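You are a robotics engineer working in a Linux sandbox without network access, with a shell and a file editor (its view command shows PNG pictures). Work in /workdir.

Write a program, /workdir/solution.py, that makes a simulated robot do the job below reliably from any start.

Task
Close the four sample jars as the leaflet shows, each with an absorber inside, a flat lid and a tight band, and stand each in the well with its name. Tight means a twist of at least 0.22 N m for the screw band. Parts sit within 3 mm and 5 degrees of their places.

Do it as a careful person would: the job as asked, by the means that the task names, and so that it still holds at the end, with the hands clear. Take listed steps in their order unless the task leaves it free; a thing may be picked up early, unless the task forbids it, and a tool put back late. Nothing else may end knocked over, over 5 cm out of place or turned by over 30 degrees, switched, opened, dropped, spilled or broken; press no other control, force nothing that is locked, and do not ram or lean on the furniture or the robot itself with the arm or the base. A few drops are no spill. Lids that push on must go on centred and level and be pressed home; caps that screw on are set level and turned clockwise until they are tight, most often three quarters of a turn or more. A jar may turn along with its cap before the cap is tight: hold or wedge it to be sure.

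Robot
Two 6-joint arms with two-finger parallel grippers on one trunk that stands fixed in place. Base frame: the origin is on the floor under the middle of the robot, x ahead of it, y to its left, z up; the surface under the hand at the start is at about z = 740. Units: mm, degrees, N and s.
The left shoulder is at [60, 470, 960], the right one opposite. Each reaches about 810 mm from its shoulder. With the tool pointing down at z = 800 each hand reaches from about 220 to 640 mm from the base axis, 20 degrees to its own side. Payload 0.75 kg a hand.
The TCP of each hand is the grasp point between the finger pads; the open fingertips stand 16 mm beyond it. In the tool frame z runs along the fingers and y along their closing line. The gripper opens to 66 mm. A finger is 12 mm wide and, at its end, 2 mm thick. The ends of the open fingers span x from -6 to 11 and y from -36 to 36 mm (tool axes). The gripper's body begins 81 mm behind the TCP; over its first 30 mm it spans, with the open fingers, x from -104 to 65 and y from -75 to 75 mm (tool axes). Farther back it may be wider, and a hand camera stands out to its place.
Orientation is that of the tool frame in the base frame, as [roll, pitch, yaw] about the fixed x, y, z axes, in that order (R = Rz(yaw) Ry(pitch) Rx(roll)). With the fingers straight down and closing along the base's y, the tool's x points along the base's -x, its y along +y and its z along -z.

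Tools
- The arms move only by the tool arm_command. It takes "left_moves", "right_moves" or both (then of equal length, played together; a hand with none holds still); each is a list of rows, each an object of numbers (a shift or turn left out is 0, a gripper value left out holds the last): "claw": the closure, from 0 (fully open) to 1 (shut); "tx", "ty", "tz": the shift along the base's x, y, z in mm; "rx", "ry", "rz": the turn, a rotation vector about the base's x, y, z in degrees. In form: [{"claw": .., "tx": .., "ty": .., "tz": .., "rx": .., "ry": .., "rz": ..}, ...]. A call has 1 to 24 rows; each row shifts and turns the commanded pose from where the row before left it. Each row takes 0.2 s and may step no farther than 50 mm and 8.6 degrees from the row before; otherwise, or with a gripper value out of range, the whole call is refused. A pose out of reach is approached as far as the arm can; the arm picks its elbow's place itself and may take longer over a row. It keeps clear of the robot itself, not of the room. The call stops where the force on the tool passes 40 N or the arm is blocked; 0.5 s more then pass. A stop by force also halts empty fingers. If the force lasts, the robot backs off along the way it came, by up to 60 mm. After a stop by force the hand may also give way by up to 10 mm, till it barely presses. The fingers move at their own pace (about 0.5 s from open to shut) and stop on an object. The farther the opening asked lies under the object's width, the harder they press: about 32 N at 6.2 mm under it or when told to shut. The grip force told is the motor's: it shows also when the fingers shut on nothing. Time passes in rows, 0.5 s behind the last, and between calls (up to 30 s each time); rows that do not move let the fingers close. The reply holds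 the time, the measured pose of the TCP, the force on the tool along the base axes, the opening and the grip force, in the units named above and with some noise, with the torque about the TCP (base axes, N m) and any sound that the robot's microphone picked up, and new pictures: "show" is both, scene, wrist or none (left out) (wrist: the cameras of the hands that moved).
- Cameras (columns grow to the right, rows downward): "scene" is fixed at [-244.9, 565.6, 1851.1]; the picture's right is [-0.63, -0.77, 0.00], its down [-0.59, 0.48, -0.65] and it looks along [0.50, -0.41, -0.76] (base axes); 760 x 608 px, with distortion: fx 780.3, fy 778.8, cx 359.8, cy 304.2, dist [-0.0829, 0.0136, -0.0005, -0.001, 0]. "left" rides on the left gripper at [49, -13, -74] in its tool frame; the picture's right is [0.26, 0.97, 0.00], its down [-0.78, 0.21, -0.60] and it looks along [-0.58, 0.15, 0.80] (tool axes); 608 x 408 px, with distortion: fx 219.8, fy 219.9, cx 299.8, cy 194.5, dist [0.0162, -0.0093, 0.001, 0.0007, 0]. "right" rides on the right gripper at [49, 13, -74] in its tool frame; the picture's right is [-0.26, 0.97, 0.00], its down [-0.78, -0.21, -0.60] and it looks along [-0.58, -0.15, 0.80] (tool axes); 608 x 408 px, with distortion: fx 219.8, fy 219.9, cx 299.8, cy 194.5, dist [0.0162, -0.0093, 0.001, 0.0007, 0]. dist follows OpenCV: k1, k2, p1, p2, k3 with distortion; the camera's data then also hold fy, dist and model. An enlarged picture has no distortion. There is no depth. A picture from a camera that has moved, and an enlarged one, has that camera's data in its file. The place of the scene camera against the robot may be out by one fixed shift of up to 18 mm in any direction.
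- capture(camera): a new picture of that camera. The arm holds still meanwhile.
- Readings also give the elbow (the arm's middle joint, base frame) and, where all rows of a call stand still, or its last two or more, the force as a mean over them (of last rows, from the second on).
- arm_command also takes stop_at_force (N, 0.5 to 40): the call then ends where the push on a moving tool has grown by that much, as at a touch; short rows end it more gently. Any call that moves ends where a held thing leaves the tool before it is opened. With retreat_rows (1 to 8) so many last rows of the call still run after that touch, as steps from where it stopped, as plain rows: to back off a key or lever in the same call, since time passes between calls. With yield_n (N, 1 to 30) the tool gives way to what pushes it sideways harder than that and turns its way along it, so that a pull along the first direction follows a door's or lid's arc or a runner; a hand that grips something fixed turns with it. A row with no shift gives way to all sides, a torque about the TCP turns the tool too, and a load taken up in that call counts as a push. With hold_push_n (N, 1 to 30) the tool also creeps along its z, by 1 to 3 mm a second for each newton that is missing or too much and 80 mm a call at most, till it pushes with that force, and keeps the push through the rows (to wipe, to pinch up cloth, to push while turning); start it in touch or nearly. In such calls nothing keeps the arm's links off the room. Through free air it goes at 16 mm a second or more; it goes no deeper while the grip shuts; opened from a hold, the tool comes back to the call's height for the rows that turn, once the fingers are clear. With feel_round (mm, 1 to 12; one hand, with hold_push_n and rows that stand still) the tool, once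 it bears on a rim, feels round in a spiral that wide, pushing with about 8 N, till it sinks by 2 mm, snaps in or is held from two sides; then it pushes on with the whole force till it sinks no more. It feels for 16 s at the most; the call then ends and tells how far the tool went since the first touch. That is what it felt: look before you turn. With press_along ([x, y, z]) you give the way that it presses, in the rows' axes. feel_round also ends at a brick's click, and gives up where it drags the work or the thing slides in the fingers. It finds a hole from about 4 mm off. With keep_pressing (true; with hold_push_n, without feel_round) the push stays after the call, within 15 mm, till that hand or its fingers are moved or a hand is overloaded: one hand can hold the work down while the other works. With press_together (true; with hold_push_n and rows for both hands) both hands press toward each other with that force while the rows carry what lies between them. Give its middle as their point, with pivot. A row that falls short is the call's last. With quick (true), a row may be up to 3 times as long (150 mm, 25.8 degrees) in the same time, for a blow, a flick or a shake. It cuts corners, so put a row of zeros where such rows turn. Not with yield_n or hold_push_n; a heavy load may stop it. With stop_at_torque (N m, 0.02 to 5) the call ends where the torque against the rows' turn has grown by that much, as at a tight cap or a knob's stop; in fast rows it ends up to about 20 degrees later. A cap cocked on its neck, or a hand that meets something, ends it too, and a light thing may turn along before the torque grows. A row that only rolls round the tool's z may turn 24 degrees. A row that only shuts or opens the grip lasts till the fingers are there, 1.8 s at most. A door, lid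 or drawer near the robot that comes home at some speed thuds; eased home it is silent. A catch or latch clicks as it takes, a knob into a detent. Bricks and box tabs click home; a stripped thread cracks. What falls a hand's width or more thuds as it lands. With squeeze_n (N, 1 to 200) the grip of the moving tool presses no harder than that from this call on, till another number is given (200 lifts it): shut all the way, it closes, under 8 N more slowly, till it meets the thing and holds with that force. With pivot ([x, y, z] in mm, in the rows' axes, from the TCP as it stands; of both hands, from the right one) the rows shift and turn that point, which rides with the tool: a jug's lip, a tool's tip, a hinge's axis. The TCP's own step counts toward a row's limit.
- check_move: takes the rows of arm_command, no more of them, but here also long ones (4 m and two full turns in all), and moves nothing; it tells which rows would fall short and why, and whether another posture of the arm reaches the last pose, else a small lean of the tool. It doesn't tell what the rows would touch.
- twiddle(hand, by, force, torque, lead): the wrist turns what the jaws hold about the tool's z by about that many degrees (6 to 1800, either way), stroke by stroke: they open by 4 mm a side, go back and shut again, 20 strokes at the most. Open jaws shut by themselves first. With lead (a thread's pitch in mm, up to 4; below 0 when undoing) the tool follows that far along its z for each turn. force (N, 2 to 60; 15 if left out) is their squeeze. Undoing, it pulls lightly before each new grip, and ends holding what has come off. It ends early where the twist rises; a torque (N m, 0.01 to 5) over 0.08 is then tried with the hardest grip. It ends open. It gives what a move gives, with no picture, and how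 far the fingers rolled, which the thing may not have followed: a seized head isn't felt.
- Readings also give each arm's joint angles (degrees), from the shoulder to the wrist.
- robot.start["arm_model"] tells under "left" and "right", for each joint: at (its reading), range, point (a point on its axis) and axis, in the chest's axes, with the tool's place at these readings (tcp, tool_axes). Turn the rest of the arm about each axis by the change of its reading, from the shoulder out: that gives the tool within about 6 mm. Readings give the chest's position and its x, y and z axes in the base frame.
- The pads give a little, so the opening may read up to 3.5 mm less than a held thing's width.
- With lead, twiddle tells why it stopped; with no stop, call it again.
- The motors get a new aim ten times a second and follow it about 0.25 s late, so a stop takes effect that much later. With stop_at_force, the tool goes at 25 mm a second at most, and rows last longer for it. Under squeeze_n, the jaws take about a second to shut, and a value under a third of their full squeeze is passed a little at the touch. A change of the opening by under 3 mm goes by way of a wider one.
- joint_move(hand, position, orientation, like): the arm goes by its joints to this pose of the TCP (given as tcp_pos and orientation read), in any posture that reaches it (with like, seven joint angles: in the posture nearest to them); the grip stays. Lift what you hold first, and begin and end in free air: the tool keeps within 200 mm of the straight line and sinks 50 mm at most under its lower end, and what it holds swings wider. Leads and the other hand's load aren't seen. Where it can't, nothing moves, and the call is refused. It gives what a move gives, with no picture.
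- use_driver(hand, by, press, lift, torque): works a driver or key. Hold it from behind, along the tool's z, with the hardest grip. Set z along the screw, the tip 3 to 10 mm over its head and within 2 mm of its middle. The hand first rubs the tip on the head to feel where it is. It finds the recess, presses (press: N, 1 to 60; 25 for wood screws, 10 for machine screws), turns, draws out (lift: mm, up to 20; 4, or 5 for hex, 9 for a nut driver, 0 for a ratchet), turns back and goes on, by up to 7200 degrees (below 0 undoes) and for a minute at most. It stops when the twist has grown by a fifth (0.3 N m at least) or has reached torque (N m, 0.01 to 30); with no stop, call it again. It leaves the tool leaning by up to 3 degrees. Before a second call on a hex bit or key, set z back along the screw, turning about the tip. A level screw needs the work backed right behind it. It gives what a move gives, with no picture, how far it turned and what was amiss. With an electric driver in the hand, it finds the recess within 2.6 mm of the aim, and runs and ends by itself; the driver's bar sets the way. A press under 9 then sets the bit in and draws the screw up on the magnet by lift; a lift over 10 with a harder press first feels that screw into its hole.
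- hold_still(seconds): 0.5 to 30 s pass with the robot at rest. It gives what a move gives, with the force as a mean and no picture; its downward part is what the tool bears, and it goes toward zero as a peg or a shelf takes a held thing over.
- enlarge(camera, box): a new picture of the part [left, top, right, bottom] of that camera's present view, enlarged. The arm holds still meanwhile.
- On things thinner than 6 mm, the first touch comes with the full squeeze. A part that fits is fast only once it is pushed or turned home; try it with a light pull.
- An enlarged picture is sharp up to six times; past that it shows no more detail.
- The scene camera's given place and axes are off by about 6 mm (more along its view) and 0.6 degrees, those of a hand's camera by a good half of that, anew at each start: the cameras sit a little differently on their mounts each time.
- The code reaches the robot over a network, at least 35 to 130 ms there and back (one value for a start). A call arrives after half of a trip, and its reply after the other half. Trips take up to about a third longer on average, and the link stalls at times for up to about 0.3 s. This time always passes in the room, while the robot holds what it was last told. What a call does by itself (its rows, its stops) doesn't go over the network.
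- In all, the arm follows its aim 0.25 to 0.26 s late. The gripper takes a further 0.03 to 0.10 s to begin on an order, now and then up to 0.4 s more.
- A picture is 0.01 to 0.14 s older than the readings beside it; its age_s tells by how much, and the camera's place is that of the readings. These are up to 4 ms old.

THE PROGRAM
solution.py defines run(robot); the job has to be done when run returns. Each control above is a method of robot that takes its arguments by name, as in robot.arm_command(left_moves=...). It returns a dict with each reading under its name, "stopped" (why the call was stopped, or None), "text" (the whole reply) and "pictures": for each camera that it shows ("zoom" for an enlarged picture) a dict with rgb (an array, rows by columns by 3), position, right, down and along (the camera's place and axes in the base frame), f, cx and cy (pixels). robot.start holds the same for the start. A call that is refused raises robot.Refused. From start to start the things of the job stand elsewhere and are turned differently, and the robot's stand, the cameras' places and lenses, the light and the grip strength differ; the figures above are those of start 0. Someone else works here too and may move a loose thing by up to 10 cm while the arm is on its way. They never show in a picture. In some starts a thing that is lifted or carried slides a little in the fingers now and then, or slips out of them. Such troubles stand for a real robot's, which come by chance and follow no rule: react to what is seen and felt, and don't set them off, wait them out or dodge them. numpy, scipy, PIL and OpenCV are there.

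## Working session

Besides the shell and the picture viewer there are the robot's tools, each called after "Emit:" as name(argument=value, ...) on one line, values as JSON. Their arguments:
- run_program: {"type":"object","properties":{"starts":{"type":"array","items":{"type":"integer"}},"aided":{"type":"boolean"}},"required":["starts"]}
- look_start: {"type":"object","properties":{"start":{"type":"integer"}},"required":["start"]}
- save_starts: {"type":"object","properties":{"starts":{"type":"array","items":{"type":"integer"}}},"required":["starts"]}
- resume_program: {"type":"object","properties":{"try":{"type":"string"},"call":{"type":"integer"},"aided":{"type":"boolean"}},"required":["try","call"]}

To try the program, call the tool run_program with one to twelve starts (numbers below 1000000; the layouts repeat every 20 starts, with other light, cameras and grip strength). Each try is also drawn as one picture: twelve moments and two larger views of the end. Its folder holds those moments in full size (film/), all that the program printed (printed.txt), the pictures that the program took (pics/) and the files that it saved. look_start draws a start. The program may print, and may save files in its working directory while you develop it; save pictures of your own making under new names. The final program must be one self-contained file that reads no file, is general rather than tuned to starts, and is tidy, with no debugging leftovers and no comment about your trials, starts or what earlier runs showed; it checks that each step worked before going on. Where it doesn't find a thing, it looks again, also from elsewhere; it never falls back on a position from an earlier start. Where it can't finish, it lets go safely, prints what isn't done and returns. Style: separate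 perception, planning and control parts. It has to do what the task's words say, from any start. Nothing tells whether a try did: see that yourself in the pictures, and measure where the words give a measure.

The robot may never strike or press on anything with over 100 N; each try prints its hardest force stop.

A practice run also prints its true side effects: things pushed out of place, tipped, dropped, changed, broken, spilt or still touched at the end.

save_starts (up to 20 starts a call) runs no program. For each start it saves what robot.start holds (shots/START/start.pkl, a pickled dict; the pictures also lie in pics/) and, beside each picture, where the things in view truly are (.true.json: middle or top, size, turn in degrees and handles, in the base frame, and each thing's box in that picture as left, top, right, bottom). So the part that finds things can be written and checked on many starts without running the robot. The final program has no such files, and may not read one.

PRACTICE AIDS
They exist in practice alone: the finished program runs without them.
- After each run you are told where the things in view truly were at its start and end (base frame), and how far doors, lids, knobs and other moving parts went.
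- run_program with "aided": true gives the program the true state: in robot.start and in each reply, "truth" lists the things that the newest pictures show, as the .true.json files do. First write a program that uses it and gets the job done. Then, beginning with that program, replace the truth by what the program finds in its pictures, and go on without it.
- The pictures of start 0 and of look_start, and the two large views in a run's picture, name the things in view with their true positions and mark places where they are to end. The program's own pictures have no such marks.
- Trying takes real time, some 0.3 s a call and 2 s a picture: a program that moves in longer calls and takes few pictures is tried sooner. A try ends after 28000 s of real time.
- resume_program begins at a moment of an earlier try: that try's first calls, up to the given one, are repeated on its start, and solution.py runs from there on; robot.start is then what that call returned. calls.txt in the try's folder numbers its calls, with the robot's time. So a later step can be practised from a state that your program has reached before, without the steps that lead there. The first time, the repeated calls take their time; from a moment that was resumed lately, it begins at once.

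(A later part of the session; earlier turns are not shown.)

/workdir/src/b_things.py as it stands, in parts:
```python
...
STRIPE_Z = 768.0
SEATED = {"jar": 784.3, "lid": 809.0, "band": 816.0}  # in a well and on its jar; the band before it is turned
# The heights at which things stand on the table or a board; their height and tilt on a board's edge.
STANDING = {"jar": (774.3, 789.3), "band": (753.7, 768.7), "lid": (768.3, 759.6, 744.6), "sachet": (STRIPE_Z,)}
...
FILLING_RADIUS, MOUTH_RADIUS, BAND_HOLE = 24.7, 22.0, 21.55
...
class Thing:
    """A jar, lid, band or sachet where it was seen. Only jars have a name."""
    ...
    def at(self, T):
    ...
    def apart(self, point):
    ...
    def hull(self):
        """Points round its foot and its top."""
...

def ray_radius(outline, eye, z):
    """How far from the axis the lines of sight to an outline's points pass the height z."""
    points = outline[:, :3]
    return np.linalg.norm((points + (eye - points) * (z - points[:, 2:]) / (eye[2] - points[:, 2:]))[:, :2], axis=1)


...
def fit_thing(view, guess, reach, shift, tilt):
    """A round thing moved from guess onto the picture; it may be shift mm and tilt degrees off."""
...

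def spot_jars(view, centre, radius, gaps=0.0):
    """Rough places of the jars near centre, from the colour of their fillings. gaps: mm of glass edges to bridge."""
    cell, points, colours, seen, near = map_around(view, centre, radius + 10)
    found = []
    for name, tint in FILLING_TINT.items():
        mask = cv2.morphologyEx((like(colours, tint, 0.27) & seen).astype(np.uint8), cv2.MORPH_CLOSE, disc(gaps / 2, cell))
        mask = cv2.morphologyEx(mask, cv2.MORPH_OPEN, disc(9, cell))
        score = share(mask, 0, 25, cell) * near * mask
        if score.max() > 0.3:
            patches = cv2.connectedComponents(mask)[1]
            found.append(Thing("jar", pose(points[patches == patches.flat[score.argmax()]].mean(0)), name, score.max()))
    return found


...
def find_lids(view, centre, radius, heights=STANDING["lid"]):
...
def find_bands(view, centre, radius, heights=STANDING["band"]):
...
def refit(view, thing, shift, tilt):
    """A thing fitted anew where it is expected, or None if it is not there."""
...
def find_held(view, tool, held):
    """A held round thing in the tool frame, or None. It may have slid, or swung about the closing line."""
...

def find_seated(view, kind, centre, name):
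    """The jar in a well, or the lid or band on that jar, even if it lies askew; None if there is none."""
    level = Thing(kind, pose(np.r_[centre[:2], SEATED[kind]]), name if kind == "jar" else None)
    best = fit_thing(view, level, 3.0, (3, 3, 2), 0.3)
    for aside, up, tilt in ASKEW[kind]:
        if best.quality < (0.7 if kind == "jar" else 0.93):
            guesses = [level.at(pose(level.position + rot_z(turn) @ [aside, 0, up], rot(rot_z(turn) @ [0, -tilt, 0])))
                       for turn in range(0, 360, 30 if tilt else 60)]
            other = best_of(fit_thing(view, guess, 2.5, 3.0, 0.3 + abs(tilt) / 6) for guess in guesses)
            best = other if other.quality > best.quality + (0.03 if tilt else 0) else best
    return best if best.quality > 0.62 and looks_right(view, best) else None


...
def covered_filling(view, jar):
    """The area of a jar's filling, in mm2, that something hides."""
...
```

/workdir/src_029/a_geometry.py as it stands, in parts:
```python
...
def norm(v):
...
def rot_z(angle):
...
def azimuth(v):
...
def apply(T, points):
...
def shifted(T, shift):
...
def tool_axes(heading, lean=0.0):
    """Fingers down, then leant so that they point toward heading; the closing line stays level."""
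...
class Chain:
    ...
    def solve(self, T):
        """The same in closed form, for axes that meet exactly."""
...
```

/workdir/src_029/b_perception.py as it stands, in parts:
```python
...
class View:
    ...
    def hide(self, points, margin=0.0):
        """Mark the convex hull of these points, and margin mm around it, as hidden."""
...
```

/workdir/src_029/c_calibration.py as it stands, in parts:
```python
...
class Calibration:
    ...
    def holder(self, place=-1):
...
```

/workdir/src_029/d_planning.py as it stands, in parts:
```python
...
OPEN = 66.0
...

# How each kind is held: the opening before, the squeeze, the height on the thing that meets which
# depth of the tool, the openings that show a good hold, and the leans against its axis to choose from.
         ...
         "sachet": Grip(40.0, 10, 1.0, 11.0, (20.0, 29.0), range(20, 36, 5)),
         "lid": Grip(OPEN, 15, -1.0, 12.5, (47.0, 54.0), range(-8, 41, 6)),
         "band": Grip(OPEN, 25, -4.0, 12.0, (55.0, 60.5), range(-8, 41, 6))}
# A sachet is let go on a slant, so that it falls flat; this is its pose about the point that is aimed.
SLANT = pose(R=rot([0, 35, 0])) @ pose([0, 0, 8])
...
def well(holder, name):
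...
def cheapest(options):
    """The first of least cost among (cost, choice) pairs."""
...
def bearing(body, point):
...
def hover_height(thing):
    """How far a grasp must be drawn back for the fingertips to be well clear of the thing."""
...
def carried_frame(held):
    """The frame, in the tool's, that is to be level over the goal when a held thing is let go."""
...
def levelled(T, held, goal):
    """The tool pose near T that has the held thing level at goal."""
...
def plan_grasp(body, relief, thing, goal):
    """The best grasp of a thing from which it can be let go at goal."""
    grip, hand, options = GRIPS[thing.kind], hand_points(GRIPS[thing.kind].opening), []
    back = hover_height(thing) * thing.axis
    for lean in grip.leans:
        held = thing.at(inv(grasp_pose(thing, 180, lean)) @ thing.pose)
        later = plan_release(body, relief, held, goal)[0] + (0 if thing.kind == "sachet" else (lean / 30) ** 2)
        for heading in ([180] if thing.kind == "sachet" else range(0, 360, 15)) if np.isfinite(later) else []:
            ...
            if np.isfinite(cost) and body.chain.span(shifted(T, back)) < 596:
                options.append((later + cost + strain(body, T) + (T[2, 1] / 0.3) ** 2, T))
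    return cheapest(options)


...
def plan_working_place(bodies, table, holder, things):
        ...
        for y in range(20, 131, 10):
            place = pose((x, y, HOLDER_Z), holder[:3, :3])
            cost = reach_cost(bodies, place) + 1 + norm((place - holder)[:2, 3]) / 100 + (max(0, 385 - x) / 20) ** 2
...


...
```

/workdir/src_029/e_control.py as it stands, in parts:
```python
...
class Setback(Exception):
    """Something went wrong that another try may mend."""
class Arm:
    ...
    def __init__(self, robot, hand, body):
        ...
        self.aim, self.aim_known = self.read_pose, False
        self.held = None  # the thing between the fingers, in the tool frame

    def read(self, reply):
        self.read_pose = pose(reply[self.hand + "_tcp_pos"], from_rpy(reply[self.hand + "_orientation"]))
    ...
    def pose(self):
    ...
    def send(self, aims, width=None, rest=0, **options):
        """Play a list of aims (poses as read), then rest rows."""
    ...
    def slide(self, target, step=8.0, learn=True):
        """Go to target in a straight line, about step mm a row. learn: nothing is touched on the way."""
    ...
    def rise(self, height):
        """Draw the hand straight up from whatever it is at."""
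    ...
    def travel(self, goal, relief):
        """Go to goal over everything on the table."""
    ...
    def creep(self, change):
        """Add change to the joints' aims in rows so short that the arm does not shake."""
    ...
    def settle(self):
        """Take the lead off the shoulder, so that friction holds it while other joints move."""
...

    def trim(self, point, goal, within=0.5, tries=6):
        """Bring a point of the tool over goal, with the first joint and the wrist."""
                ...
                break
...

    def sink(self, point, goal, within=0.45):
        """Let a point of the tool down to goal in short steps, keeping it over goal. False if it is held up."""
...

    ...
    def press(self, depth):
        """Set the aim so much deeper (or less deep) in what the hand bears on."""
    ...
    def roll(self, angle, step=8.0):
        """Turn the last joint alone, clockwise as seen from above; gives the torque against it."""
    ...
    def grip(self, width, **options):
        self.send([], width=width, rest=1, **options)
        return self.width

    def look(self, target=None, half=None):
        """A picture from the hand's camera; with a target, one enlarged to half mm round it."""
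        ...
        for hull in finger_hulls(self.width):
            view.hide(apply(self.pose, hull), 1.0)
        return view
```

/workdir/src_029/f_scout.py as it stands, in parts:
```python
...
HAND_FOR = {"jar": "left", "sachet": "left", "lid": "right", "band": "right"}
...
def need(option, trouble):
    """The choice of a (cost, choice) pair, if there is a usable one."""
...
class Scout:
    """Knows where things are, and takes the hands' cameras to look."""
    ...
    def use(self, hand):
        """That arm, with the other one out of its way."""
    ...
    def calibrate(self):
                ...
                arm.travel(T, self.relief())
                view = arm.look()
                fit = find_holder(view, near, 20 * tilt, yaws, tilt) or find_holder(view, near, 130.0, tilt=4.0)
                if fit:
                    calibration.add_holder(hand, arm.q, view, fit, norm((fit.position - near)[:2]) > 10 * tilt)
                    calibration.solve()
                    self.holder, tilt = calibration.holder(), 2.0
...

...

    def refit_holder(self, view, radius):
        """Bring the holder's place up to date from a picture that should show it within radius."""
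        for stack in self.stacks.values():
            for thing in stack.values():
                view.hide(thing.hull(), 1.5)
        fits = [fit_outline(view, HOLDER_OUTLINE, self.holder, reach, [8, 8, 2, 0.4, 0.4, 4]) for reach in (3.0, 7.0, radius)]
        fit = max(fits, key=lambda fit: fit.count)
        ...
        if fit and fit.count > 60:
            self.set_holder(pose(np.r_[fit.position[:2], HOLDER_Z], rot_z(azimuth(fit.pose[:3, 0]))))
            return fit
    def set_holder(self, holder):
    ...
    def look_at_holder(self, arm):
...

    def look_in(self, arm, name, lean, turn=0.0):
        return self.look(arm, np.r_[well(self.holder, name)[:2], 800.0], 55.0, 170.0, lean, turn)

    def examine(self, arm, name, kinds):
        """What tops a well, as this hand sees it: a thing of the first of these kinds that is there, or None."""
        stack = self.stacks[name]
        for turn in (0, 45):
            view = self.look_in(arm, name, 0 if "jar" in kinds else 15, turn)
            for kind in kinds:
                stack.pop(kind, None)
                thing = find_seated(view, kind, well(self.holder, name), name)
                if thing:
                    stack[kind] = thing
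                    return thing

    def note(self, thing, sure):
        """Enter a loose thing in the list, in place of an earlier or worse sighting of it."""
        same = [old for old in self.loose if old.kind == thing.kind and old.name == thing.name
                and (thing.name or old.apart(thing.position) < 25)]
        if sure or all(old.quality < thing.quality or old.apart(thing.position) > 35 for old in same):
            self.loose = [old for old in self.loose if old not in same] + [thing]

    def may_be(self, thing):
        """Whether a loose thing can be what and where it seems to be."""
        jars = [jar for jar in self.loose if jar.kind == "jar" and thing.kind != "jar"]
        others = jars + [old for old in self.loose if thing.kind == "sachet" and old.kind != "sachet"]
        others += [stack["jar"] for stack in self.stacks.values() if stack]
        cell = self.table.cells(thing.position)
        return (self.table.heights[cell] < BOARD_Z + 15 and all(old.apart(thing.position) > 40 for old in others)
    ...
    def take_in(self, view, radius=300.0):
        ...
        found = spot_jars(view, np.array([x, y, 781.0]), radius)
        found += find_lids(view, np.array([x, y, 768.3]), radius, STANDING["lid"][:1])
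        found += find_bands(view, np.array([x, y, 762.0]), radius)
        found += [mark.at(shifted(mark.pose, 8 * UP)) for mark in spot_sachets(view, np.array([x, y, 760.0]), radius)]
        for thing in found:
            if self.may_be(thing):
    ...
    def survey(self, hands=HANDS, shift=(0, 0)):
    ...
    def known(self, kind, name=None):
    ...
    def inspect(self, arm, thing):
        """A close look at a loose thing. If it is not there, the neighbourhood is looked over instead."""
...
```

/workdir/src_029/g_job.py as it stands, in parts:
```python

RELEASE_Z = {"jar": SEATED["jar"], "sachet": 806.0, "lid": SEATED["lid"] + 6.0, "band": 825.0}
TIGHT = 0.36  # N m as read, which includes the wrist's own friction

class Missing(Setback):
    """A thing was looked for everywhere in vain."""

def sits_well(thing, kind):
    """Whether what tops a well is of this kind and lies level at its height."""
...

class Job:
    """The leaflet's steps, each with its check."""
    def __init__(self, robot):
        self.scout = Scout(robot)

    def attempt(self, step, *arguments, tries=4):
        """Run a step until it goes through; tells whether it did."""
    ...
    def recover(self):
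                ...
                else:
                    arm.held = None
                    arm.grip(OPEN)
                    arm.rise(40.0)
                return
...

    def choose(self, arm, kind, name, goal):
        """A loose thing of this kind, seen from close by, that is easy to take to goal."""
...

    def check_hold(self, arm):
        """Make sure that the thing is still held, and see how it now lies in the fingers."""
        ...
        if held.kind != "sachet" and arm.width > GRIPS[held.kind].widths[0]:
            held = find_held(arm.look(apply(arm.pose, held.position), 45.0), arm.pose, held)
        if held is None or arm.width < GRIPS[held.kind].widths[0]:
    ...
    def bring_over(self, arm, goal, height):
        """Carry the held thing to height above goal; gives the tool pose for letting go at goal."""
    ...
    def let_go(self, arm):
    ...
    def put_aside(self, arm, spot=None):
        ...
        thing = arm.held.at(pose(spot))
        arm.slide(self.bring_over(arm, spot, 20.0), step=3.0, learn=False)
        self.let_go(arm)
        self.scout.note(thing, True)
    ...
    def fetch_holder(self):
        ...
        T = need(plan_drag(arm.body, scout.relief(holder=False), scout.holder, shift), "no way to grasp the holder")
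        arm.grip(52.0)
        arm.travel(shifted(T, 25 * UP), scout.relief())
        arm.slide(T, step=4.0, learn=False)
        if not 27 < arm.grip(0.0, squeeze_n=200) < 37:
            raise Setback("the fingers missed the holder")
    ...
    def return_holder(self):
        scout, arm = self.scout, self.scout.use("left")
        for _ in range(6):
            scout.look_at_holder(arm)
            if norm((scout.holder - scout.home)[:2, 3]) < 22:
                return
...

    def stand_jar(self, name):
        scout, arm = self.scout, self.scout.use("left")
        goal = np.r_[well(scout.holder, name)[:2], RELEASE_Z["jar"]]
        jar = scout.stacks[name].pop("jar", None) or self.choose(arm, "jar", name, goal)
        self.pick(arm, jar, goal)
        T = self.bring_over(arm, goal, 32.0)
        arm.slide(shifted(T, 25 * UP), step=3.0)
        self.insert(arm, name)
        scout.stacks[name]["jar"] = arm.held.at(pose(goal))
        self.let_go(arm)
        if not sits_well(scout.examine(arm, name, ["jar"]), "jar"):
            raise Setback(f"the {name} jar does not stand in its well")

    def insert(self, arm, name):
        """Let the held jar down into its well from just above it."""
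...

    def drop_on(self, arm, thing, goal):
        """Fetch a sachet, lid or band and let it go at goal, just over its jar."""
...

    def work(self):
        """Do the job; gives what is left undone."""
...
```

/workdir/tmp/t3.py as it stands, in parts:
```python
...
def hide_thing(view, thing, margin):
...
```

```bash
cd /workdir; python - <<'E'
def edit(p,*pairs):
    s=open(p).read()
    for a,b in pairs:
        if isinstance(a,tuple):
            i=s.index(a[0]); j=s.index(a[1],i); s=s[:i]+b+s[j:]
        else:
            assert s.count(a)==1,(p,a,s.count(a)); s=s.replace(a,b)
    open(p,'w').write(s)
open('tmp/ed.py','w').write('''def edit(p,*pairs):
    p='/workdir/'+p; s=open(p).read()
    for a,b in pairs:
        if isinstance(a,tuple):
            i=s.index(a[0]); j=s.index(a[1],i) if a[1] else len(s); s=s[:i]+b+s[j:]
        else:
            assert s.count(a)==1,(p,a,s.count(a)); s=s.replace(a,b)
    open(p,'w').write(s)
''')
edit('src/b_things.py',
 ('def spot_jars(view, centre, radius, gaps=0.0):','def spot_jars(view, centre, radius, gaps=6.2):'),
 ('SEATED = {"jar": 784.3, "lid": 809.0, "band": 816.0}  # in a well and on its jar; the band before it is turned',
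  'SEATED = {"jar": 18.3, "lid": 43.2, "band": 50.0}  # heights over a well\'s mouth; the band\'s before it is turned'),
 (('def find_seated','    for aside'),'''def find_seated(view, kind, mouth, name):
    """The jar in a well, or the lid or band on that jar, even if it lies askew; None if there is none."""
    level = Thing(kind, pose(mouth + SEATED[kind] * UP), name if kind == "jar" else None)
    best = fit_thing(view, level, 3.0, (3, 3, 0.05 if kind == "jar" else 2), 0.05 if kind == "jar" else 0.3)
'''),
 ('def ray_radius','''def hide_thing(view, thing):
    """Mark what a thing covers in a picture as hidden; a band may be seen through."""
    if thing.kind != "band":
        return view.hide(thing.hull(), 1.5)
    section = np.array([[BAND_HOLE, 0, 0], [BAND_HOLE, 0, -3], [29.5, 0, 0], [29.5, 0, -14], [27, 0, -14]])
    for turn in range(0, 360, 12):
        view.hide(apply(thing.pose, np.vstack([section @ rot_z(turn + more).T for more in (0, 12)])), 0.8)


def ray_radius'''))
edit('src/d_planning.py',
 ('"lid": Grip(OPEN, 15, -1.0, 12.5,','"lid": Grip(OPEN, 10, -1.0, 13.3,'),
 ('(T[2, 1] / 0.3) ** 2, T))','(T[2, 1] / sideways) ** 2, T))'),
 ('    back = hover_height(thing) * thing.axis\n    for lean','    back, sideways = hover_height(thing) * thing.axis, 0.3 if thing.tilt > 14 else 0.05\n    for lean'),
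 ('place = pose((x, y, HOLDER_Z), holder[:3, :3])','place = pose((x, y, holder[2, 3]), holder[:3, :3])'))
edit('src/e_control.py',
 ('        self.held = None  # the thing between the fingers, in the tool frame\n',
  '        self.held = None  # the thing between the fingers, in the tool frame\n        self.opening = OPEN  # how far the fingers were last opened\n'),
 (('    def trim(','    def sink('),'''    def trim(self, point, goal, within=0.5, tries=6, tall=np.inf):
        """Bring a point of the tool to within mm of goal across and tall mm in height, without the shoulder."""
        allowed = abs(goal[2] - apply(self.pose, point)[2]) + 4.0  # so as not to press on and on
        for _ in range(tries):
            error = goal - apply(self.pose, point)
            joints = [0, 2, 4] if abs(error[2]) > tall and allowed > 0 else [0, 4]
            if norm(error[:2]) < within and len(joints) == 2:
                break
            slopes, change = self.slopes(point)[:len(joints), joints], np.zeros(6)
            turns = np.linalg.solve(slopes.T @ slopes + 0.3 * np.eye(len(joints)), slopes.T @ error[:len(joints)])
            change[joints] = 0.85 * turns * (np.abs(turns) * np.linalg.norm(slopes, axis=0) > 0.5 * within)
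            allowed -= 0.85 * abs(error[2]) * (len(joints) == 3)
            self.creep(change)

    def approach(self, T, point=(0, 0, 0), within=0.8, tall=0.8, back=4 * UP):
        """Come to T from a little way back, with a point of the tool as exactly placed as asked."""
        self.slide(shifted(T, back), step=4.0, learn=False)
        self.settle()
        self.trim(np.asarray(point, float), apply(T, point), within, 9, tall)

'''),
 ('''        self.send([], width=width, rest=1, **options)
''','''        self.opening = width or self.opening
        self.send([], width=width, rest=1, **options)
'''))
edit('src/f_scout.py',
 (('    def refit_holder','        fits = [fit_outline'),'''    def refit_holder(self, view, radius):
        """Bring the holder's place up to date from a picture that should show it within radius."""
        for stack in self.stacks.values():
            for thing in stack.values():
                view.hide(thing.hull(), 1.5)
'''),
 ('self.set_holder(pose(np.r_[fit.position[:2], HOLDER_Z], rot_z(azimuth(fit.pose[:3, 0]))))','self.set_holder(pose(fit.position, rot_z(azimuth(fit.pose[:3, 0]))))'),
 (('    def look_in','    def note'),'''    def look_in(self, arm, name, lean, turn=0.0):
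        return self.look(arm, well(self.holder, name) + 34 * UP, 55.0, 170.0, lean, turn)

    def examine(self, arm, name, kinds):
        """What tops a well, as this hand sees it: a thing of the first of these kinds that is there, or None."""
        stack = self.stacks[name]
        for turn in (0, 45, -45):
            view = self.look_in(arm, name, 0 if "jar" in kinds else 15, turn)
            self.refit_holder(arm.look(), 10.0)
            for rank, kind in enumerate(kinds):
                thing = find_seated(view, kind, well(self.holder, name), name)
                if thing:
                    self.stacks[name] = {under: stack[under] for under in stack if under not in kinds[:rank]} | {kind: thing}
                    return thing
            if turn == 0:
                self.look_at_holder(arm)

    def seat(self, name, kind):
        """Where a thing of this kind belongs, going by what it comes to lie on."""
        under = self.stacks[name].get({"sachet": "jar", "lid": "jar", "band": "lid"}.get(kind))
        mouth = well(self.holder, name)
        return np.r_[(under.position if under else mouth)[:2], mouth[2] + SEATED.get(kind, 0.0)]

    def sits_well(self, name, thing, kind):
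        """Whether what tops a well is of this kind and lies level at its height."""
        return bool(thing and thing.kind == kind and thing.tilt < 2.8 and thing.position[2] < self.seat(name, kind)[2] + 3)

'''),
 ('''        others += [stack["jar"] for stack in self.stacks.values() if stack]
''','''        others += [old for old in self.loose if thing.kind == "lid" and old.kind == "band" and old.apart(thing.position) < 15]
        others += [jar for stack in self.stacks.values() for jar in stack.values()]
'''),
 ('''        found += find_lids(view, np.array([x, y, 768.3]), radius, STANDING["lid"][:1])
        found += find_bands(view, np.array([x, y, 762.0]), radius)
''','''        found += find_bands(view, np.array([x, y, 762.0]), radius)
        found += find_lids(view, np.array([x, y, 768.3]), radius, STANDING["lid"][:1])
'''))
edit('src/g_job.py',
 (('RELEASE_Z','class Missing'),'''RELEASE = {"jar": 0.0, "sachet": 40.0, "lid": 4.5, "band": 8.5}  # how far over its seat each kind is let go
TIGHT = 0.36  # N m as read, which includes the wrist's own friction


'''),
 (('def sits_well','class Job'),''),
 ('        self.scout = Scout(robot)\n','        self.scout = Scout(robot)\n        self.turned = dict.fromkeys(WELLS, 0.0)\n'),
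 ('''                    arm.held = None
                    arm.grip(OPEN)
''','''                    arm.held = None
                    arm.grip(arm.opening)
'''),
 (('    def choose','    def check_hold'),'''    def choose(self, kind, name, goal):
        """An arm, and a loose thing of this kind, seen by it from close by, that is easy to take to goal."""
        scout = self.scout
        hands = sorted(HANDS, key=lambda hand: hand != HAND_FOR[kind])
        searches = [(hands[:1], (0, 0)), (hands, (-35, 30)), (hands, (30, -35))]
        while scout.known(kind, name) or searches:
            if not scout.known(kind, name):
                scout.survey(*searches.pop(0))
            options = []
            for hand in hands:
                if cheapest(options)[0] > 25:
                    options += [(min(plan_grasp(scout.bodies[hand], scout.relief([thing.position, goal]), thing, goal)[0],
                                     30 + thing.apart(scout.arms[hand].chain.shoulder) / 100)
                                 + 20 * max(0, 0.85 - thing.quality), (hand, thing)) for thing in scout.known(kind, name)]
            if options:
                hand, thing = cheapest(options)[1]
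                seen = scout.inspect(scout.use(hand), thing)
                if seen:
                    return scout.arms[hand], seen
        raise Missing(f"no {kind} is to be found")

    def pick(self, arm, thing, goal, lift=25.0):
        scout, grip = self.scout, GRIPS[thing.kind]
        relief = scout.relief([thing.position, goal])
        T = need(plan_grasp(arm.body, relief, thing, goal), f"no way to grasp the {thing.kind}")
        arm.travel(shifted(T, hover_height(thing) * thing.axis), scout.relief())
        if abs(arm.width - grip.opening) > 3:
            arm.grip(grip.opening)
        seen = refit(arm.look(thing.position, 45.0), thing, (3, 3, 1.5), 0.3 if thing.tilt < 4 else 2.0)
        if seen is None:
            raise Setback(f"the {thing.kind} is no longer where it was")
        arm.approach(shifted(T, seen.position - thing.position), within=1.0, tall=grip.tall, back=3 * thing.axis)
        if not grip.widths[0] < arm.grip(0.0, squeeze_n=grip.squeeze) < grip.widths[1]:
            raise Setback(f"the fingers missed the {thing.kind}")
        arm.held = seen.at(inv(arm.pose) @ seen.pose)
        arm.held.pose[1, 3] = 0.0
        scout.loose = [old for old in scout.loose if old is not thing]
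        arm.rise(lift)

'''),
 ('find_held(arm.look(apply(arm.pose, held.position), 45.0)','find_held(arm.look(apply(arm.pose, held.position - 8 * held.axis), 50.0)'),
 ('''        arm.slide(self.bring_over(arm, spot, 20.0), step=3.0, learn=False)
''','''        arm.approach(self.bring_over(arm, spot + UP, 20.0), within=3.0, tall=1.0)
'''),
 ('''        arm.grip(52.0)
        arm.travel(shifted(T, 25 * UP), scout.relief())
        arm.slide(T, step=4.0, learn=False)
''','''        arm.grip(52.0)
        arm.travel(shifted(T, 25 * UP), scout.relief())
        arm.approach(T, within=2.0, tall=1.5)
'''),
 ('''        scout, arm = self.scout, self.scout.use("left")
        for _ in range(6):
''','''        scout, arm = self.scout, self.scout.use("left")
        arm.grip(OPEN)
        for _ in range(6):
'''),
 (('    def stand_jar','    def insert'),'''    def stand_jar(self, name):
        scout = self.scout
        goal, jar = scout.seat(name, "jar"), scout.stacks[name].pop("jar", None)
        arm, jar = (scout.use("left"), jar) if jar else self.choose("jar", name, goal)
        self.pick(arm, jar, goal)
        T = self.bring_over(arm, goal, 32.0)
        arm.slide(shifted(T, 25 * UP), step=3.0)
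        self.insert(arm, name)
        scout.stacks[name]["jar"] = arm.held.at(pose(scout.seat(name, "jar")))
        self.let_go(arm)
        if not scout.sits_well(name, scout.examine(arm, name, ["jar"]), "jar"):
            raise Setback(f"the {name} jar does not stand in its well")

'''),
 ('''            view = arm.look()
            view.hide(apply(arm.pose, arm.held.hull()), 1.5)
            fit = scout.refit_holder(view, 10.0)
            mouth = well(fit.pose if fit else scout.holder, name)
''','''            fit = scout.refit_holder(arm.look(), 10.0)
            mouth = well(fit.pose if fit else scout.holder, name)
'''),
 (('    def drop_on','    def work'),'''    def lay_on(self, arm, thing, name):
        """Fetch a sachet, lid or band, or lift one that lies askew, and let it go just over its seat."""
        scout, kind = self.scout, thing.kind
        goal = scout.seat(name, kind) + RELEASE[kind] * UP
        if thing.apart(goal) < 15:
            self.pick(arm, thing, goal, 12.0)
            self.check_hold(arm)
        else:
            self.pick(arm, thing, goal)
            self.bring_over(arm, goal, 25.0 if kind == "sachet" else 16.0)
        scout.refit_holder(arm.look(), 10.0)
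        now = scout.seat(name, kind) + RELEASE[kind] * UP
        goal = now if norm((now - goal)[:2]) > 2 else (now + goal) / 2
        point = apply(carried_frame(arm.held), [0, 0, 0 if kind == "sachet" else -arm.held.below])
        arm.approach(levelled(arm.pose, arm.held, goal), point, *((0.8, 1.5) if kind == "sachet" else (0.3, 0.8)))
        self.let_go(arm)

    def add_sachet(self, name):
        scout = self.scout
        arm, sachet = self.choose("sachet", None, scout.seat(name, "sachet") + RELEASE["sachet"] * UP)
        self.lay_on(arm, sachet, name)
        if covered_filling(scout.look_in(arm, name, -8), scout.stacks[name]["jar"]) < 150:
            raise Setback(f"no sachet lies in the {name} jar")

    def cover(self, name, kind, under):
        """Lay a lid on a jar, or a band on its lid. The left hand, which can stand upright there, mends one that lies askew."""
        scout, arm = self.scout, self.scout.use("right")
        for _ in range(7):
            top = scout.examine(arm, name, [kind, under])
            if scout.sits_well(name, top, kind):
                return
            if top is None:
                raise Setback(f"the {name} jar is not ready for its {kind}")
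            if top.kind == under:
                arm, thing = self.choose(kind, None, scout.seat(name, kind) + RELEASE[kind] * UP)
                self.lay_on(arm, thing, name)
            elif arm.hand == "left":
                self.lay_on(arm, scout.stacks[name].pop(kind), name)
            else:
                arm = scout.use("left")
        raise Setback(f"the {kind} does not sit level on the {name} jar")

    def add_lid(self, name):
        self.cover(name, "lid", "jar")

    def add_band(self, name):
        self.cover(name, "band", "lid")

    def tighten(self, name):
        """Turn the band clockwise, stroke by stroke, until it holds against the twist."""
        scout, arm = self.scout, self.scout.use("left")
        band = scout.examine(arm, name, ["band"])
        arm.grip(OPEN)
        for _ in range(4):
            if not scout.sits_well(name, band, "band"):
                raise Setback(f"no band sits level on the {name} jar")
            R = tool_axes(bearing(arm.body, band.position)) @ rot_z(-135)
            arm.travel(pose(band.position + 29 * UP, R), scout.relief())
            band = refit(arm.look(band.position, 45.0), band, (3, 3, 3), 0.3)
            if band:
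                arm.approach(pose(band.position + 6.5 * UP, R), within=0.6, tall=0.8)
                if not 56.3 < arm.grip(0.0, squeeze_n=200) < 60.5:
                    raise Setback("the fingers missed the band")
                if self.stroke(arm, name):
                    return
        raise Setback(f"the band on the {name} jar is not tight")

    def stroke(self, arm, name):
        """Turn the held band as far as the wrist goes, and let go. True once it is tight.

        Toward the end the jar is pressed onto the well's floor, so that it does not turn along."""
        depth, torques = 0.0, [0.0, 0.0]
        while arm.q[5] > -125 and min(torques[-2:]) < TIGHT:
            late = self.turned[name] - 340
            wanted, angle = (6.0, 40.0) if late < 0 else (min(17.0 + 3 * (late // 60), 23.0), 20.0)
            if wanted != depth:
                arm.press(wanted - depth)
                depth = wanted
            torques.append(arm.roll(angle, angle / 5))
            self.turned[name] += angle
        arm.press(-depth - 2)
        arm.grip(OPEN)
        arm.aim_known = False
        arm.rise(30.0)
        return min(torques[-2:]) >= TIGHT

'''))
edit('src/d_planning.py',
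 (('# How each kind is held','# A sachet is let go'),'''# How each kind is held: the opening before, the squeeze, the height on the thing that meets which depth of
# the tool and within how much, the openings that show a good hold, and the leans against its axis to choose from.
Grip = namedtuple("Grip", "opening squeeze height depth tall widths leans")
GRIPS = {"jar": Grip(OPEN, 200, 2.7, 9.0, 2.0, (51.0, 58.5), range(-32, 33, 8)),
         "sachet": Grip(40.0, 10, 1.0, 11.0, 1.2, (20.0, 29.0), range(20, 36, 5)),
         "lid": Grip(OPEN, 10, -1.0, 13.3, 0.6, (47.0, 54.0), range(-8, 41, 6)),
         "band": Grip(OPEN, 25, -4.0, 12.0, 1.0, (55.0, 60.5), range(-8, 41, 6))}
'''))
edit('src/e_control.py',
 ('''            view.hide(apply(self.pose, hull), 1.0)
        return view''','''            view.hide(apply(self.pose, hull), 1.0)
        if self.held and target is None:
            view.hide(apply(self.pose, self.held.hull()), 1.5)
        return view'''))
E
grep -n "hide_thing\|RELEASE_Z\|SEATED\[" src/*.py; ./mk.sh
```

```text
src/b_things.py:47:def hide_thing(view, thing):
src/b_things.py:296:    level = Thing(kind, pose(mouth + SEATED[kind] * UP), name if kind == "jar" else None)
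```

Emit:
run_program(starts=[100,101,102,103,104,106,107,108], aided=true)

```text
start 100: the program ran to its end; ended at 2476 s after 1467 calls; force stops 0; side effects: none; picture: runs/032_start100/film.png
truly, at the start (base frame, mm): jar holder middle [535.0, 75.0, 753.0], turned 96.0 degrees; tomato jar middle [360.0, 454.0, 777.0], turned 110.0 degrees; small absorber sachet middle [559.0, 396.0, 760.0], turned -90.0 degrees; flat lid middle [454.0, -150.0, 766.0], turned -89.0 degrees; spinach jar middle [343.0, 174.0, 778.0], turned -78.0 degrees; small absorber sachet middle [559.0, 340.0, 760.0], turned -90.0 degrees; pumpkin jar middle [474.0, 341.0, 784.0], turned 26.0 degrees; small absorber sachet middle [559.0, 284.0, 760.0], turned -90.0 degrees; flat lid middle [544.0, -237.0, 766.0], turned -89.0 degrees; beet jar middle [365.0, 347.0, 784.0], turned 176.0 degrees; small absorber sachet middle [559.0, 228.0, 760.0], turned -90.0 degrees; flat lid middle [545.0, -326.0, 766.0], turned -89.0 degrees; screw band middle [340.0, 67.0, 747.0], turned -33.0 degrees; screw band middle [428.0, -448.0, 747.0], turned 86.0 degrees; screw band middle [302.0, -384.0, 754.0], turned -71.0 degrees; screw band middle [292.0, -217.0, 753.0], turned -88.0 degrees
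truly, at the end (base frame, mm): jar holder middle [444.0, 79.0, 753.0], turned 96.0 degrees; tomato jar middle [398.0, 27.0, 779.0], turned -39.0 degrees; small absorber sachet middle [382.0, 124.0, 787.0], turned -129.0 degrees; flat lid middle [398.0, 28.0, 807.0], turned -71.0 degrees; spinach jar middle [387.0, 119.0, 779.0], turned -151.0 degrees; flat lid middle [474.0, 130.0, 807.0], turned 37.0 degrees; pumpkin jar middle [484.0, 37.0, 779.0], turned -73.0 degrees; flat lid middle [484.0, 36.0, 807.0], turned -129.0 degrees; beet jar middle [474.0, 129.0, 779.0], turned -60.0 degrees; flat lid middle [545.0, -326.0, 766.0], turned -89.0 degrees; screw band middle [516.0, 182.0, 769.0], turned 66.0 degrees; screw band middle [387.0, 119.0, 805.0], turned -24.0 degrees; screw band middle [484.0, 37.0, 805.0], turned 42.0 degrees; screw band middle [474.0, 129.0, 805.0], turned -64.0 degrees; jar board middle [458.0, 312.0, 747.0], turned -90.0 degrees; lid board middle [455.0, -239.0, 752.0], turned -89.0 degrees
Setback: the band does not sit level on the beet jar.
Setback: no band is to be found.
Setback: the left arm stopped: stopped in row 5 (left hand): the held thing left the tool; the commanded pose is now the measured one.
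Setback: no band sits level on the pumpkin jar.
Setback: the band on the spinach jar is not tight.
Setback: the holder is not where it was.
Setback: the holder is not where it was.
Setback: the holder is not where it was.
Setback: the holder is not where it was.
Not done: the tomato jar has no band; the holder is not back in its place.

start 101: the program ran to its end; ended at 1820 s after 1113 calls; force stops 0; side effects: none; picture: runs/032_start101/film.png
truly, at the start (base frame, mm): jar holder middle [411.0, 80.0, 753.0], turned 70.0 degrees; tomato jar middle [601.0, 176.0, 769.0], turned 54.0 degrees; small absorber sachet middle [592.0, 474.0, 760.0], turned -86.0 degrees; flat lid middle [514.0, -170.0, 766.0], turned -88.0 degrees; spinach jar middle [422.0, 321.0, 784.0], turned -116.0 degrees; small absorber sachet middle [596.0, 418.0, 760.0], turned -86.0 degrees; flat lid middle [603.0, -166.0, 766.0], turned -88.0 degrees; pumpkin jar middle [315.0, 340.0, 769.0], turned -98.0 degrees; small absorber sachet middle [600.0, 362.0, 760.0], turned -86.0 degrees; flat lid middle [606.0, -255.0, 766.0], turned -88.0 degrees; beet jar middle [474.0, 520.0, 778.0], turned 27.0 degrees; small absorber sachet middle [604.0, 306.0, 760.0], turned -86.0 degrees; flat lid middle [610.0, -344.0, 766.0], turned -88.0 degrees; screw band middle [536.0, -300.0, 762.0], turned 95.0 degrees; screw band middle [595.0, -425.0, 747.0], turned 131.0 degrees; screw band middle [389.0, -173.0, 762.0], turned -165.0 degrees
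truly, at the end (base frame, mm): jar holder middle [415.0, 89.0, 753.0], turned 66.0 degrees; tomato jar middle [349.0, 68.0, 779.0], turned 142.0 degrees; flat lid middle [429.0, 32.0, 807.0], turned -140.0 degrees; spinach jar middle [385.0, 153.0, 779.0], turned -14.0 degrees; flat lid middle [348.0, 68.0, 807.0], turned 15.0 degrees; pumpkin jar middle [429.0, 33.0, 779.0], turned -95.0 degrees; flat lid middle [466.0, 117.0, 807.0], turned 124.0 degrees; beet jar middle [466.0, 117.0, 779.0], turned 140.0 degrees; flat lid middle [385.0, 153.0, 807.0], turned 131.0 degrees; screw band middle [385.0, 153.0, 805.0], turned -34.0 degrees; screw band middle [466.0, 117.0, 805.0], turned 149.0 degrees; screw band middle [429.0, 33.0, 805.0], turned 159.0 degrees; screw band middle [349.0, 68.0, 805.0], turned -31.0 degrees; jar board middle [497.0, 383.0, 747.0], turned -86.0 degrees; lid board middle [517.0, -259.0, 752.0], turned -88.0 degrees
All four jars are closed and stand in their wells.

start 102: the program ran to its end; ended at 1858 s after 1103 calls; force stops 0; side effects: none; picture: runs/032_start102/film.png
truly, at the start (base frame, mm): jar holder middle [473.0, 66.0, 753.0], turned 92.0 degrees; tomato jar middle [461.0, 210.0, 776.0], turned -142.0 degrees; small absorber sachet middle [586.0, 439.0, 760.0], turned -90.0 degrees; flat lid middle [492.0, -154.0, 766.0], turned -88.0 degrees; spinach jar middle [524.0, 375.0, 784.0], turned -136.0 degrees; small absorber sachet middle [586.0, 383.0, 760.0], turned -90.0 degrees; flat lid middle [581.0, -151.0, 766.0], turned -88.0 degrees; pumpkin jar middle [666.0, 388.0, 769.0], turned 124.0 degrees; small absorber sachet middle [586.0, 327.0, 760.0], turned -90.0 degrees; flat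 lid middle [583.0, -240.0, 766.0], turned -88.0 degrees; beet jar middle [316.0, 362.0, 769.0], turned -5.0 degrees; small absorber sachet middle [586.0, 271.0, 760.0], turned -90.0 degrees; flat lid middle [586.0, -329.0, 766.0], turned -88.0 degrees; screw band middle [395.0, -115.0, 762.0], turned -108.0 degrees; screw band middle [454.0, -378.0, 762.0], turned -94.0 degrees; screw band middle [308.0, -263.0, 747.0], turned 6.0 degrees
truly, at the end (base frame, mm): jar holder middle [430.0, 68.0, 753.0], turned 91.0 degrees; tomato jar middle [379.0, 21.0, 779.0], turned 119.0 degrees; flat lid middle [378.0, 21.0, 807.0], turned 162.0 degrees; spinach jar middle [376.0, 112.0, 779.0], turned 60.0 degrees; flat lid middle [376.0, 112.0, 807.0], turned -178.0 degrees; pumpkin jar middle [466.0, 22.0, 779.0], turned -133.0 degrees; flat lid middle [464.0, 114.0, 807.0], turned 132.0 degrees; beet jar middle [464.0, 115.0, 779.0], turned 114.0 degrees; flat lid middle [467.0, 22.0, 807.0], turned 111.0 degrees; screw band middle [466.0, 22.0, 805.0], turned 53.0 degrees; screw band middle [464.0, 115.0, 805.0], turned 180.0 degrees; screw band middle [379.0, 21.0, 805.0], turned -113.0 degrees; screw band middle [376.0, 112.0, 805.0], turned -153.0 degrees; jar board middle [485.0, 355.0, 747.0], turned -90.0 degrees; lid board middle [494.0, -243.0, 752.0], turned -88.0 degrees
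Setback: the fingers missed the band.
Setback: the holder is not where it was.
Setback: the holder is not where it was.
Setback: the holder is not where it was.
Setback: the holder is not where it was.
Not done: the holder is not back in its place.

start 103: the program ran to its end; ended at 2243 s after 1319 calls; force stops 0; side effects: none; picture: runs/032_start103/film.png
truly, at the start (base frame, mm): jar holder middle [554.0, 82.0, 753.0], turned -13.0 degrees; tomato jar middle [341.0, 83.0, 769.0], turned 166.0 degrees; small absorber sachet middle [620.0, 426.0, 760.0], turned -88.0 degrees; flat lid middle [492.0, -163.0, 766.0], turned -99.0 degrees; spinach jar middle [371.0, 282.0, 778.0], turned -109.0 degrees; small absorber sachet middle [622.0, 370.0, 760.0], turned -88.0 degrees; flat lid middle [580.0, -177.0, 766.0], turned -99.0 degrees; pumpkin jar middle [568.0, 250.0, 784.0], turned -116.0 degrees; small absorber sachet middle [623.0, 314.0, 760.0], turned -88.0 degrees; flat lid middle [566.0, -265.0, 766.0], turned -99.0 degrees; beet jar middle [614.0, 529.0, 769.0], turned 12.0 degrees; small absorber sachet middle [625.0, 258.0, 760.0], turned -88.0 degrees; flat lid middle [552.0, -353.0, 766.0], turned -99.0 degrees; screw band middle [366.0, -44.0, 747.0], turned 100.0 degrees; screw band middle [379.0, -155.0, 762.0], turned -49.0 degrees; screw band middle [321.0, -348.0, 756.0], turned 85.0 degrees
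truly, at the end (base frame, mm): jar holder middle [543.0, 73.0, 753.0], turned -13.0 degrees; tomato jar middle [508.0, 134.0, 779.0], turned -73.0 degrees; flat lid middle [579.0, 28.0, 807.0], turned -128.0 degrees; spinach jar middle [598.0, 113.0, 779.0], turned 172.0 degrees; flat lid middle [598.0, 114.0, 807.0], turned -116.0 degrees; pumpkin jar middle [489.0, 49.0, 779.0], turned 12.0 degrees; flat lid middle [509.0, 134.0, 807.0], turned 82.0 degrees; beet jar middle [578.0, 28.0, 779.0], turned -125.0 degrees; flat lid middle [490.0, 49.0, 807.0], turned 119.0 degrees; screw band middle [598.0, 113.0, 805.0], turned 91.0 degrees; screw band middle [578.0, 28.0, 805.0], turned -56.0 degrees; screw band middle [489.0, 49.0, 805.0], turned 125.0 degrees; screw band middle [508.0, 134.0, 805.0], turned 107.0 degrees; jar board middle [522.0, 339.0, 747.0], turned -88.0 degrees; lid board middle [478.0, -251.0, 752.0], turned -99.0 degrees
Setback: the jar is no longer where it was.
Setback: the band on the beet jar is not tight.
Setback: the band on the spinach jar is not tight.
Setback: the band on the pumpkin jar is not tight.
All four jars are closed and stand in their wells.

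start 104: the program ran to its end; ended at 1926 s after 1116 calls; force stops 0; side effects: none; picture: runs/032_start104/film.png
truly, at the start (base frame, mm): jar holder middle [548.0, 75.0, 753.0], turned -86.0 degrees; tomato jar middle [452.0, 342.0, 784.0], turned -174.0 degrees; small absorber sachet middle [613.0, 415.0, 760.0], turned -104.0 degrees; flat lid middle [434.0, -117.0, 766.0], turned -83.0 degrees; spinach jar middle [491.0, 511.0, 776.0], turned 76.0 degrees; small absorber sachet middle [599.0, 361.0, 760.0], turned -104.0 degrees; flat lid middle [523.0, -107.0, 766.0], turned -83.0 degrees; pumpkin jar middle [453.0, 218.0, 776.0], turned -90.0 degrees; small absorber sachet middle [585.0, 307.0, 760.0], turned -104.0 degrees; flat lid middle [533.0, -195.0, 766.0], turned -83.0 degrees; beet jar middle [345.0, 254.0, 778.0], turned -21.0 degrees; small absorber sachet middle [572.0, 252.0, 760.0], turned -104.0 degrees; flat lid middle [544.0, -283.0, 766.0], turned -83.0 degrees; screw band middle [666.0, -288.0, 747.0], turned 157.0 degrees; screw band middle [384.0, 59.0, 747.0], turned -109.0 degrees; screw band middle [442.0, -286.0, 762.0], turned 157.0 degrees
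truly, at the end (base frame, mm): jar holder middle [536.0, 66.0, 753.0], turned -91.0 degrees; tomato jar middle [587.0, 112.0, 779.0], turned -90.0 degrees; flat lid middle [497.0, 21.0, 807.0], turned 147.0 degrees; spinach jar middle [586.0, 19.0, 779.0], turned -10.0 degrees; small absorber sachet middle [599.0, 361.0, 760.0], turned -104.0 degrees; flat lid middle [587.0, 111.0, 807.0], turned 96.0 degrees; pumpkin jar middle [499.0, 112.0, 779.0], turned -73.0 degrees; flat lid middle [586.0, 20.0, 807.0], turned -5.0 degrees; beet jar middle [498.0, 21.0, 779.0], turned -122.0 degrees; flat lid middle [544.0, -283.0, 766.0], turned -83.0 degrees; screw band middle [587.0, 112.0, 805.0], turned -21.0 degrees; screw band middle [586.0, 19.0, 805.0], turned -67.0 degrees; screw band middle [498.0, 21.0, 805.0], turned 22.0 degrees; screw band middle [417.0, -404.0, 747.0], turned 147.0 degrees; jar board middle [495.0, 359.0, 747.0], turned -104.0 degrees; lid board middle [445.0, -206.0, 752.0], turned -83.0 degrees
Setback: the jar is not in the fingers as it should be.
Setback: no jar is to be found.
Not done: the pumpkin jar is not in its well.

start 106: the program ran to its end; ended at 1695 s after 1052 calls; force stops 0; side effects: none; picture: runs/032_start106/film.png
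truly, at the start (base frame, mm): jar holder middle [491.0, 45.0, 753.0], turned -8.0 degrees; tomato jar middle [337.0, 231.0, 769.0], turned 115.0 degrees; small absorber sachet middle [556.0, 475.0, 760.0], turned -77.0 degrees; flat lid middle [470.0, -132.0, 766.0], turned -90.0 degrees; spinach jar middle [476.0, 226.0, 777.0], turned 23.0 degrees; small absorber sachet middle [569.0, 421.0, 760.0], turned -77.0 degrees; flat lid middle [559.0, -132.0, 766.0], turned -90.0 degrees; pumpkin jar middle [486.0, 487.0, 784.0], turned 17.0 degrees; small absorber sachet middle [582.0, 366.0, 760.0], turned -77.0 degrees; flat lid middle [559.0, -221.0, 766.0], turned -90.0 degrees; beet jar middle [353.0, 336.0, 784.0], turned 89.0 degrees; small absorber sachet middle [595.0, 312.0, 760.0], turned -77.0 degrees; flat lid middle [559.0, -310.0, 766.0], turned -90.0 degrees; screw band middle [398.0, -392.0, 747.0], turned 164.0 degrees; screw band middle [574.0, -407.0, 747.0], turned -150.0 degrees; screw band middle [476.0, -243.0, 762.0], turned -104.0 degrees
truly, at the end (base frame, mm): jar holder middle [364.0, 80.0, 753.0], turned -8.0 degrees; tomato jar middle [324.0, 138.0, 779.0], turned 22.0 degrees; flat lid middle [324.0, 138.0, 807.0], turned 161.0 degrees; spinach jar middle [417.0, 126.0, 779.0], turned 161.0 degrees; flat lid middle [416.0, 127.0, 807.0], turned 43.0 degrees; pumpkin jar middle [314.0, 52.0, 779.0], turned 169.0 degrees; flat lid middle [405.0, 39.0, 807.0], turned 116.0 degrees; beet jar middle [405.0, 39.0, 779.0], turned -109.0 degrees; flat lid middle [315.0, 52.0, 807.0], turned 166.0 degrees; screw band middle [314.0, 52.0, 805.0], turned 7.0 degrees; screw band middle [405.0, 39.0, 805.0], turned 64.0 degrees; screw band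 middle [324.0, 138.0, 805.0], turned 141.0 degrees; screw band middle [417.0, 126.0, 805.0], turned -9.0 degrees; jar board middle [478.0, 371.0, 747.0], turned -77.0 degrees; lid board middle [470.0, -221.0, 752.0], turned -90.0 degrees
Setback: the jar is no longer where it was.
Setback: the holder is not where it was.
Setback: the holder is not where it was.
Setback: the holder is not where it was.
Setback: the holder is not where it was.
Not done: the holder is not back in its place.

start 107: the program ran to its end; ended at 1940 s after 1145 calls; force stops 0; side effects: none; picture: runs/032_start107/film.png
truly, at the start (base frame, mm): jar holder middle [483.0, 78.0, 753.0], turned -171.0 degrees; tomato jar middle [442.0, 497.0, 769.0], turned 153.0 degrees; small absorber sachet middle [563.0, 416.0, 760.0], turned -92.0 degrees; flat lid middle [520.0, -147.0, 766.0], turned -112.0 degrees; spinach jar middle [304.0, 452.0, 776.0], turned 113.0 degrees; small absorber sachet middle [561.0, 361.0, 760.0], turned -92.0 degrees; flat lid middle [603.0, -179.0, 766.0], turned -112.0 degrees; pumpkin jar middle [351.0, 299.0, 784.0], turned -57.0 degrees; small absorber sachet middle [559.0, 305.0, 760.0], turned -92.0 degrees; flat lid middle [570.0, -262.0, 766.0], turned -112.0 degrees; beet jar middle [585.0, 534.0, 769.0], turned 146.0 degrees; small absorber sachet middle [557.0, 249.0, 760.0], turned -92.0 degrees; flat lid middle [537.0, -345.0, 766.0], turned -112.0 degrees; screw band middle [319.0, 59.0, 747.0], turned -129.0 degrees; screw band middle [323.0, -351.0, 747.0], turned -165.0 degrees; screw band middle [436.0, -325.0, 762.0], turned 7.0 degrees
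truly, at the end (base frame, mm): jar holder middle [473.0, 78.0, 753.0], turned -171.0 degrees; tomato jar middle [525.0, 34.0, 779.0], turned 38.0 degrees; flat lid middle [420.0, 107.0, 807.0], turned -113.0 degrees; spinach jar middle [434.0, 20.0, 779.0], turned -1.0 degrees; flat lid middle [512.0, 122.0, 807.0], turned -179.0 degrees; pumpkin jar middle [512.0, 121.0, 779.0], turned -134.0 degrees; flat lid middle [525.0, 33.0, 807.0], turned -144.0 degrees; beet jar middle [421.0, 107.0, 779.0], turned 39.0 degrees; flat lid middle [434.0, 20.0, 807.0], turned 177.0 degrees; screw band middle [512.0, 121.0, 805.0], turned 97.0 degrees; screw band middle [525.0, 34.0, 805.0], turned 68.0 degrees; screw band middle [434.0, 20.0, 805.0], turned -72.0 degrees; screw band middle [421.0, 107.0, 805.0], turned -53.0 degrees; jar board middle [459.0, 337.0, 747.0], turned -92.0 degrees; lid board middle [487.0, -229.0, 752.0], turned -112.0 degrees
Setback: the left arm stopped: stopped in row 2 (left hand): the held thing left the tool; the commanded pose is now the measured one.
Setback: the band does not sit level on the tomato jar.
All four jars are closed and stand in their wells.

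start 108: the program ran to its end; ended at 1779 s after 1087 calls; force stops 0; side effects: none; picture: runs/032_start108/film.png
truly, at the start (base frame, mm): jar holder middle [543.0, 57.0, 753.0], turned -93.0 degrees; tomato jar middle [339.0, 82.0, 769.0], turned 70.0 degrees; small absorber sachet middle [615.0, 446.0, 760.0], turned -94.0 degrees; flat lid middle [448.0, -154.0, 766.0], turned -83.0 degrees; spinach jar middle [350.0, 438.0, 769.0], turned 48.0 degrees; small absorber sachet middle [611.0, 390.0, 760.0], turned -94.0 degrees; flat lid middle [536.0, -143.0, 766.0], turned -83.0 degrees; pumpkin jar middle [535.0, 477.0, 784.0], turned 126.0 degrees; small absorber sachet middle [607.0, 334.0, 760.0], turned -94.0 degrees; flat lid middle [547.0, -231.0, 766.0], turned -83.0 degrees; beet jar middle [462.0, 220.0, 769.0], turned -163.0 degrees; small absorber sachet middle [602.0, 278.0, 760.0], turned -94.0 degrees; flat lid middle [559.0, -319.0, 766.0], turned -83.0 degrees; screw band middle [663.0, -266.0, 747.0], turned -75.0 degrees; screw band middle [319.0, -20.0, 747.0], turned -179.0 degrees; screw band middle [339.0, -380.0, 757.0], turned -165.0 degrees
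truly, at the end (base frame, mm): jar holder middle [534.0, 57.0, 753.0], turned -95.0 degrees; tomato jar middle [589.0, 99.0, 779.0], turned -64.0 degrees; flat lid middle [494.0, 14.0, 807.0], turned 164.0 degrees; spinach jar middle [581.0, 7.0, 779.0], turned -146.0 degrees; flat lid middle [589.0, 99.0, 807.0], turned 96.0 degrees; pumpkin jar middle [501.0, 105.0, 779.0], turned -65.0 degrees; flat lid middle [501.0, 106.0, 807.0], turned 146.0 degrees; beet jar middle [494.0, 15.0, 779.0], turned -6.0 degrees; flat lid middle [582.0, 8.0, 807.0], turned 161.0 degrees; screw band middle [589.0, 99.0, 805.0], turned 132.0 degrees; screw band middle [501.0, 105.0, 805.0], turned -33.0 degrees; screw band middle [581.0, 7.0, 805.0], turned -103.0 degrees; screw band middle [494.0, 15.0, 805.0], turned 42.0 degrees; jar board middle [509.0, 370.0, 747.0], turned -94.0 degrees; lid board middle [459.0, -242.0, 752.0], turned -83.0 degrees
Setback: the holder is not where it was.
Setback: the holder is not where it was.
Setback: the holder is not where it was.
Setback: the holder is not where it was.
Not done: the holder is not back in its place.
```

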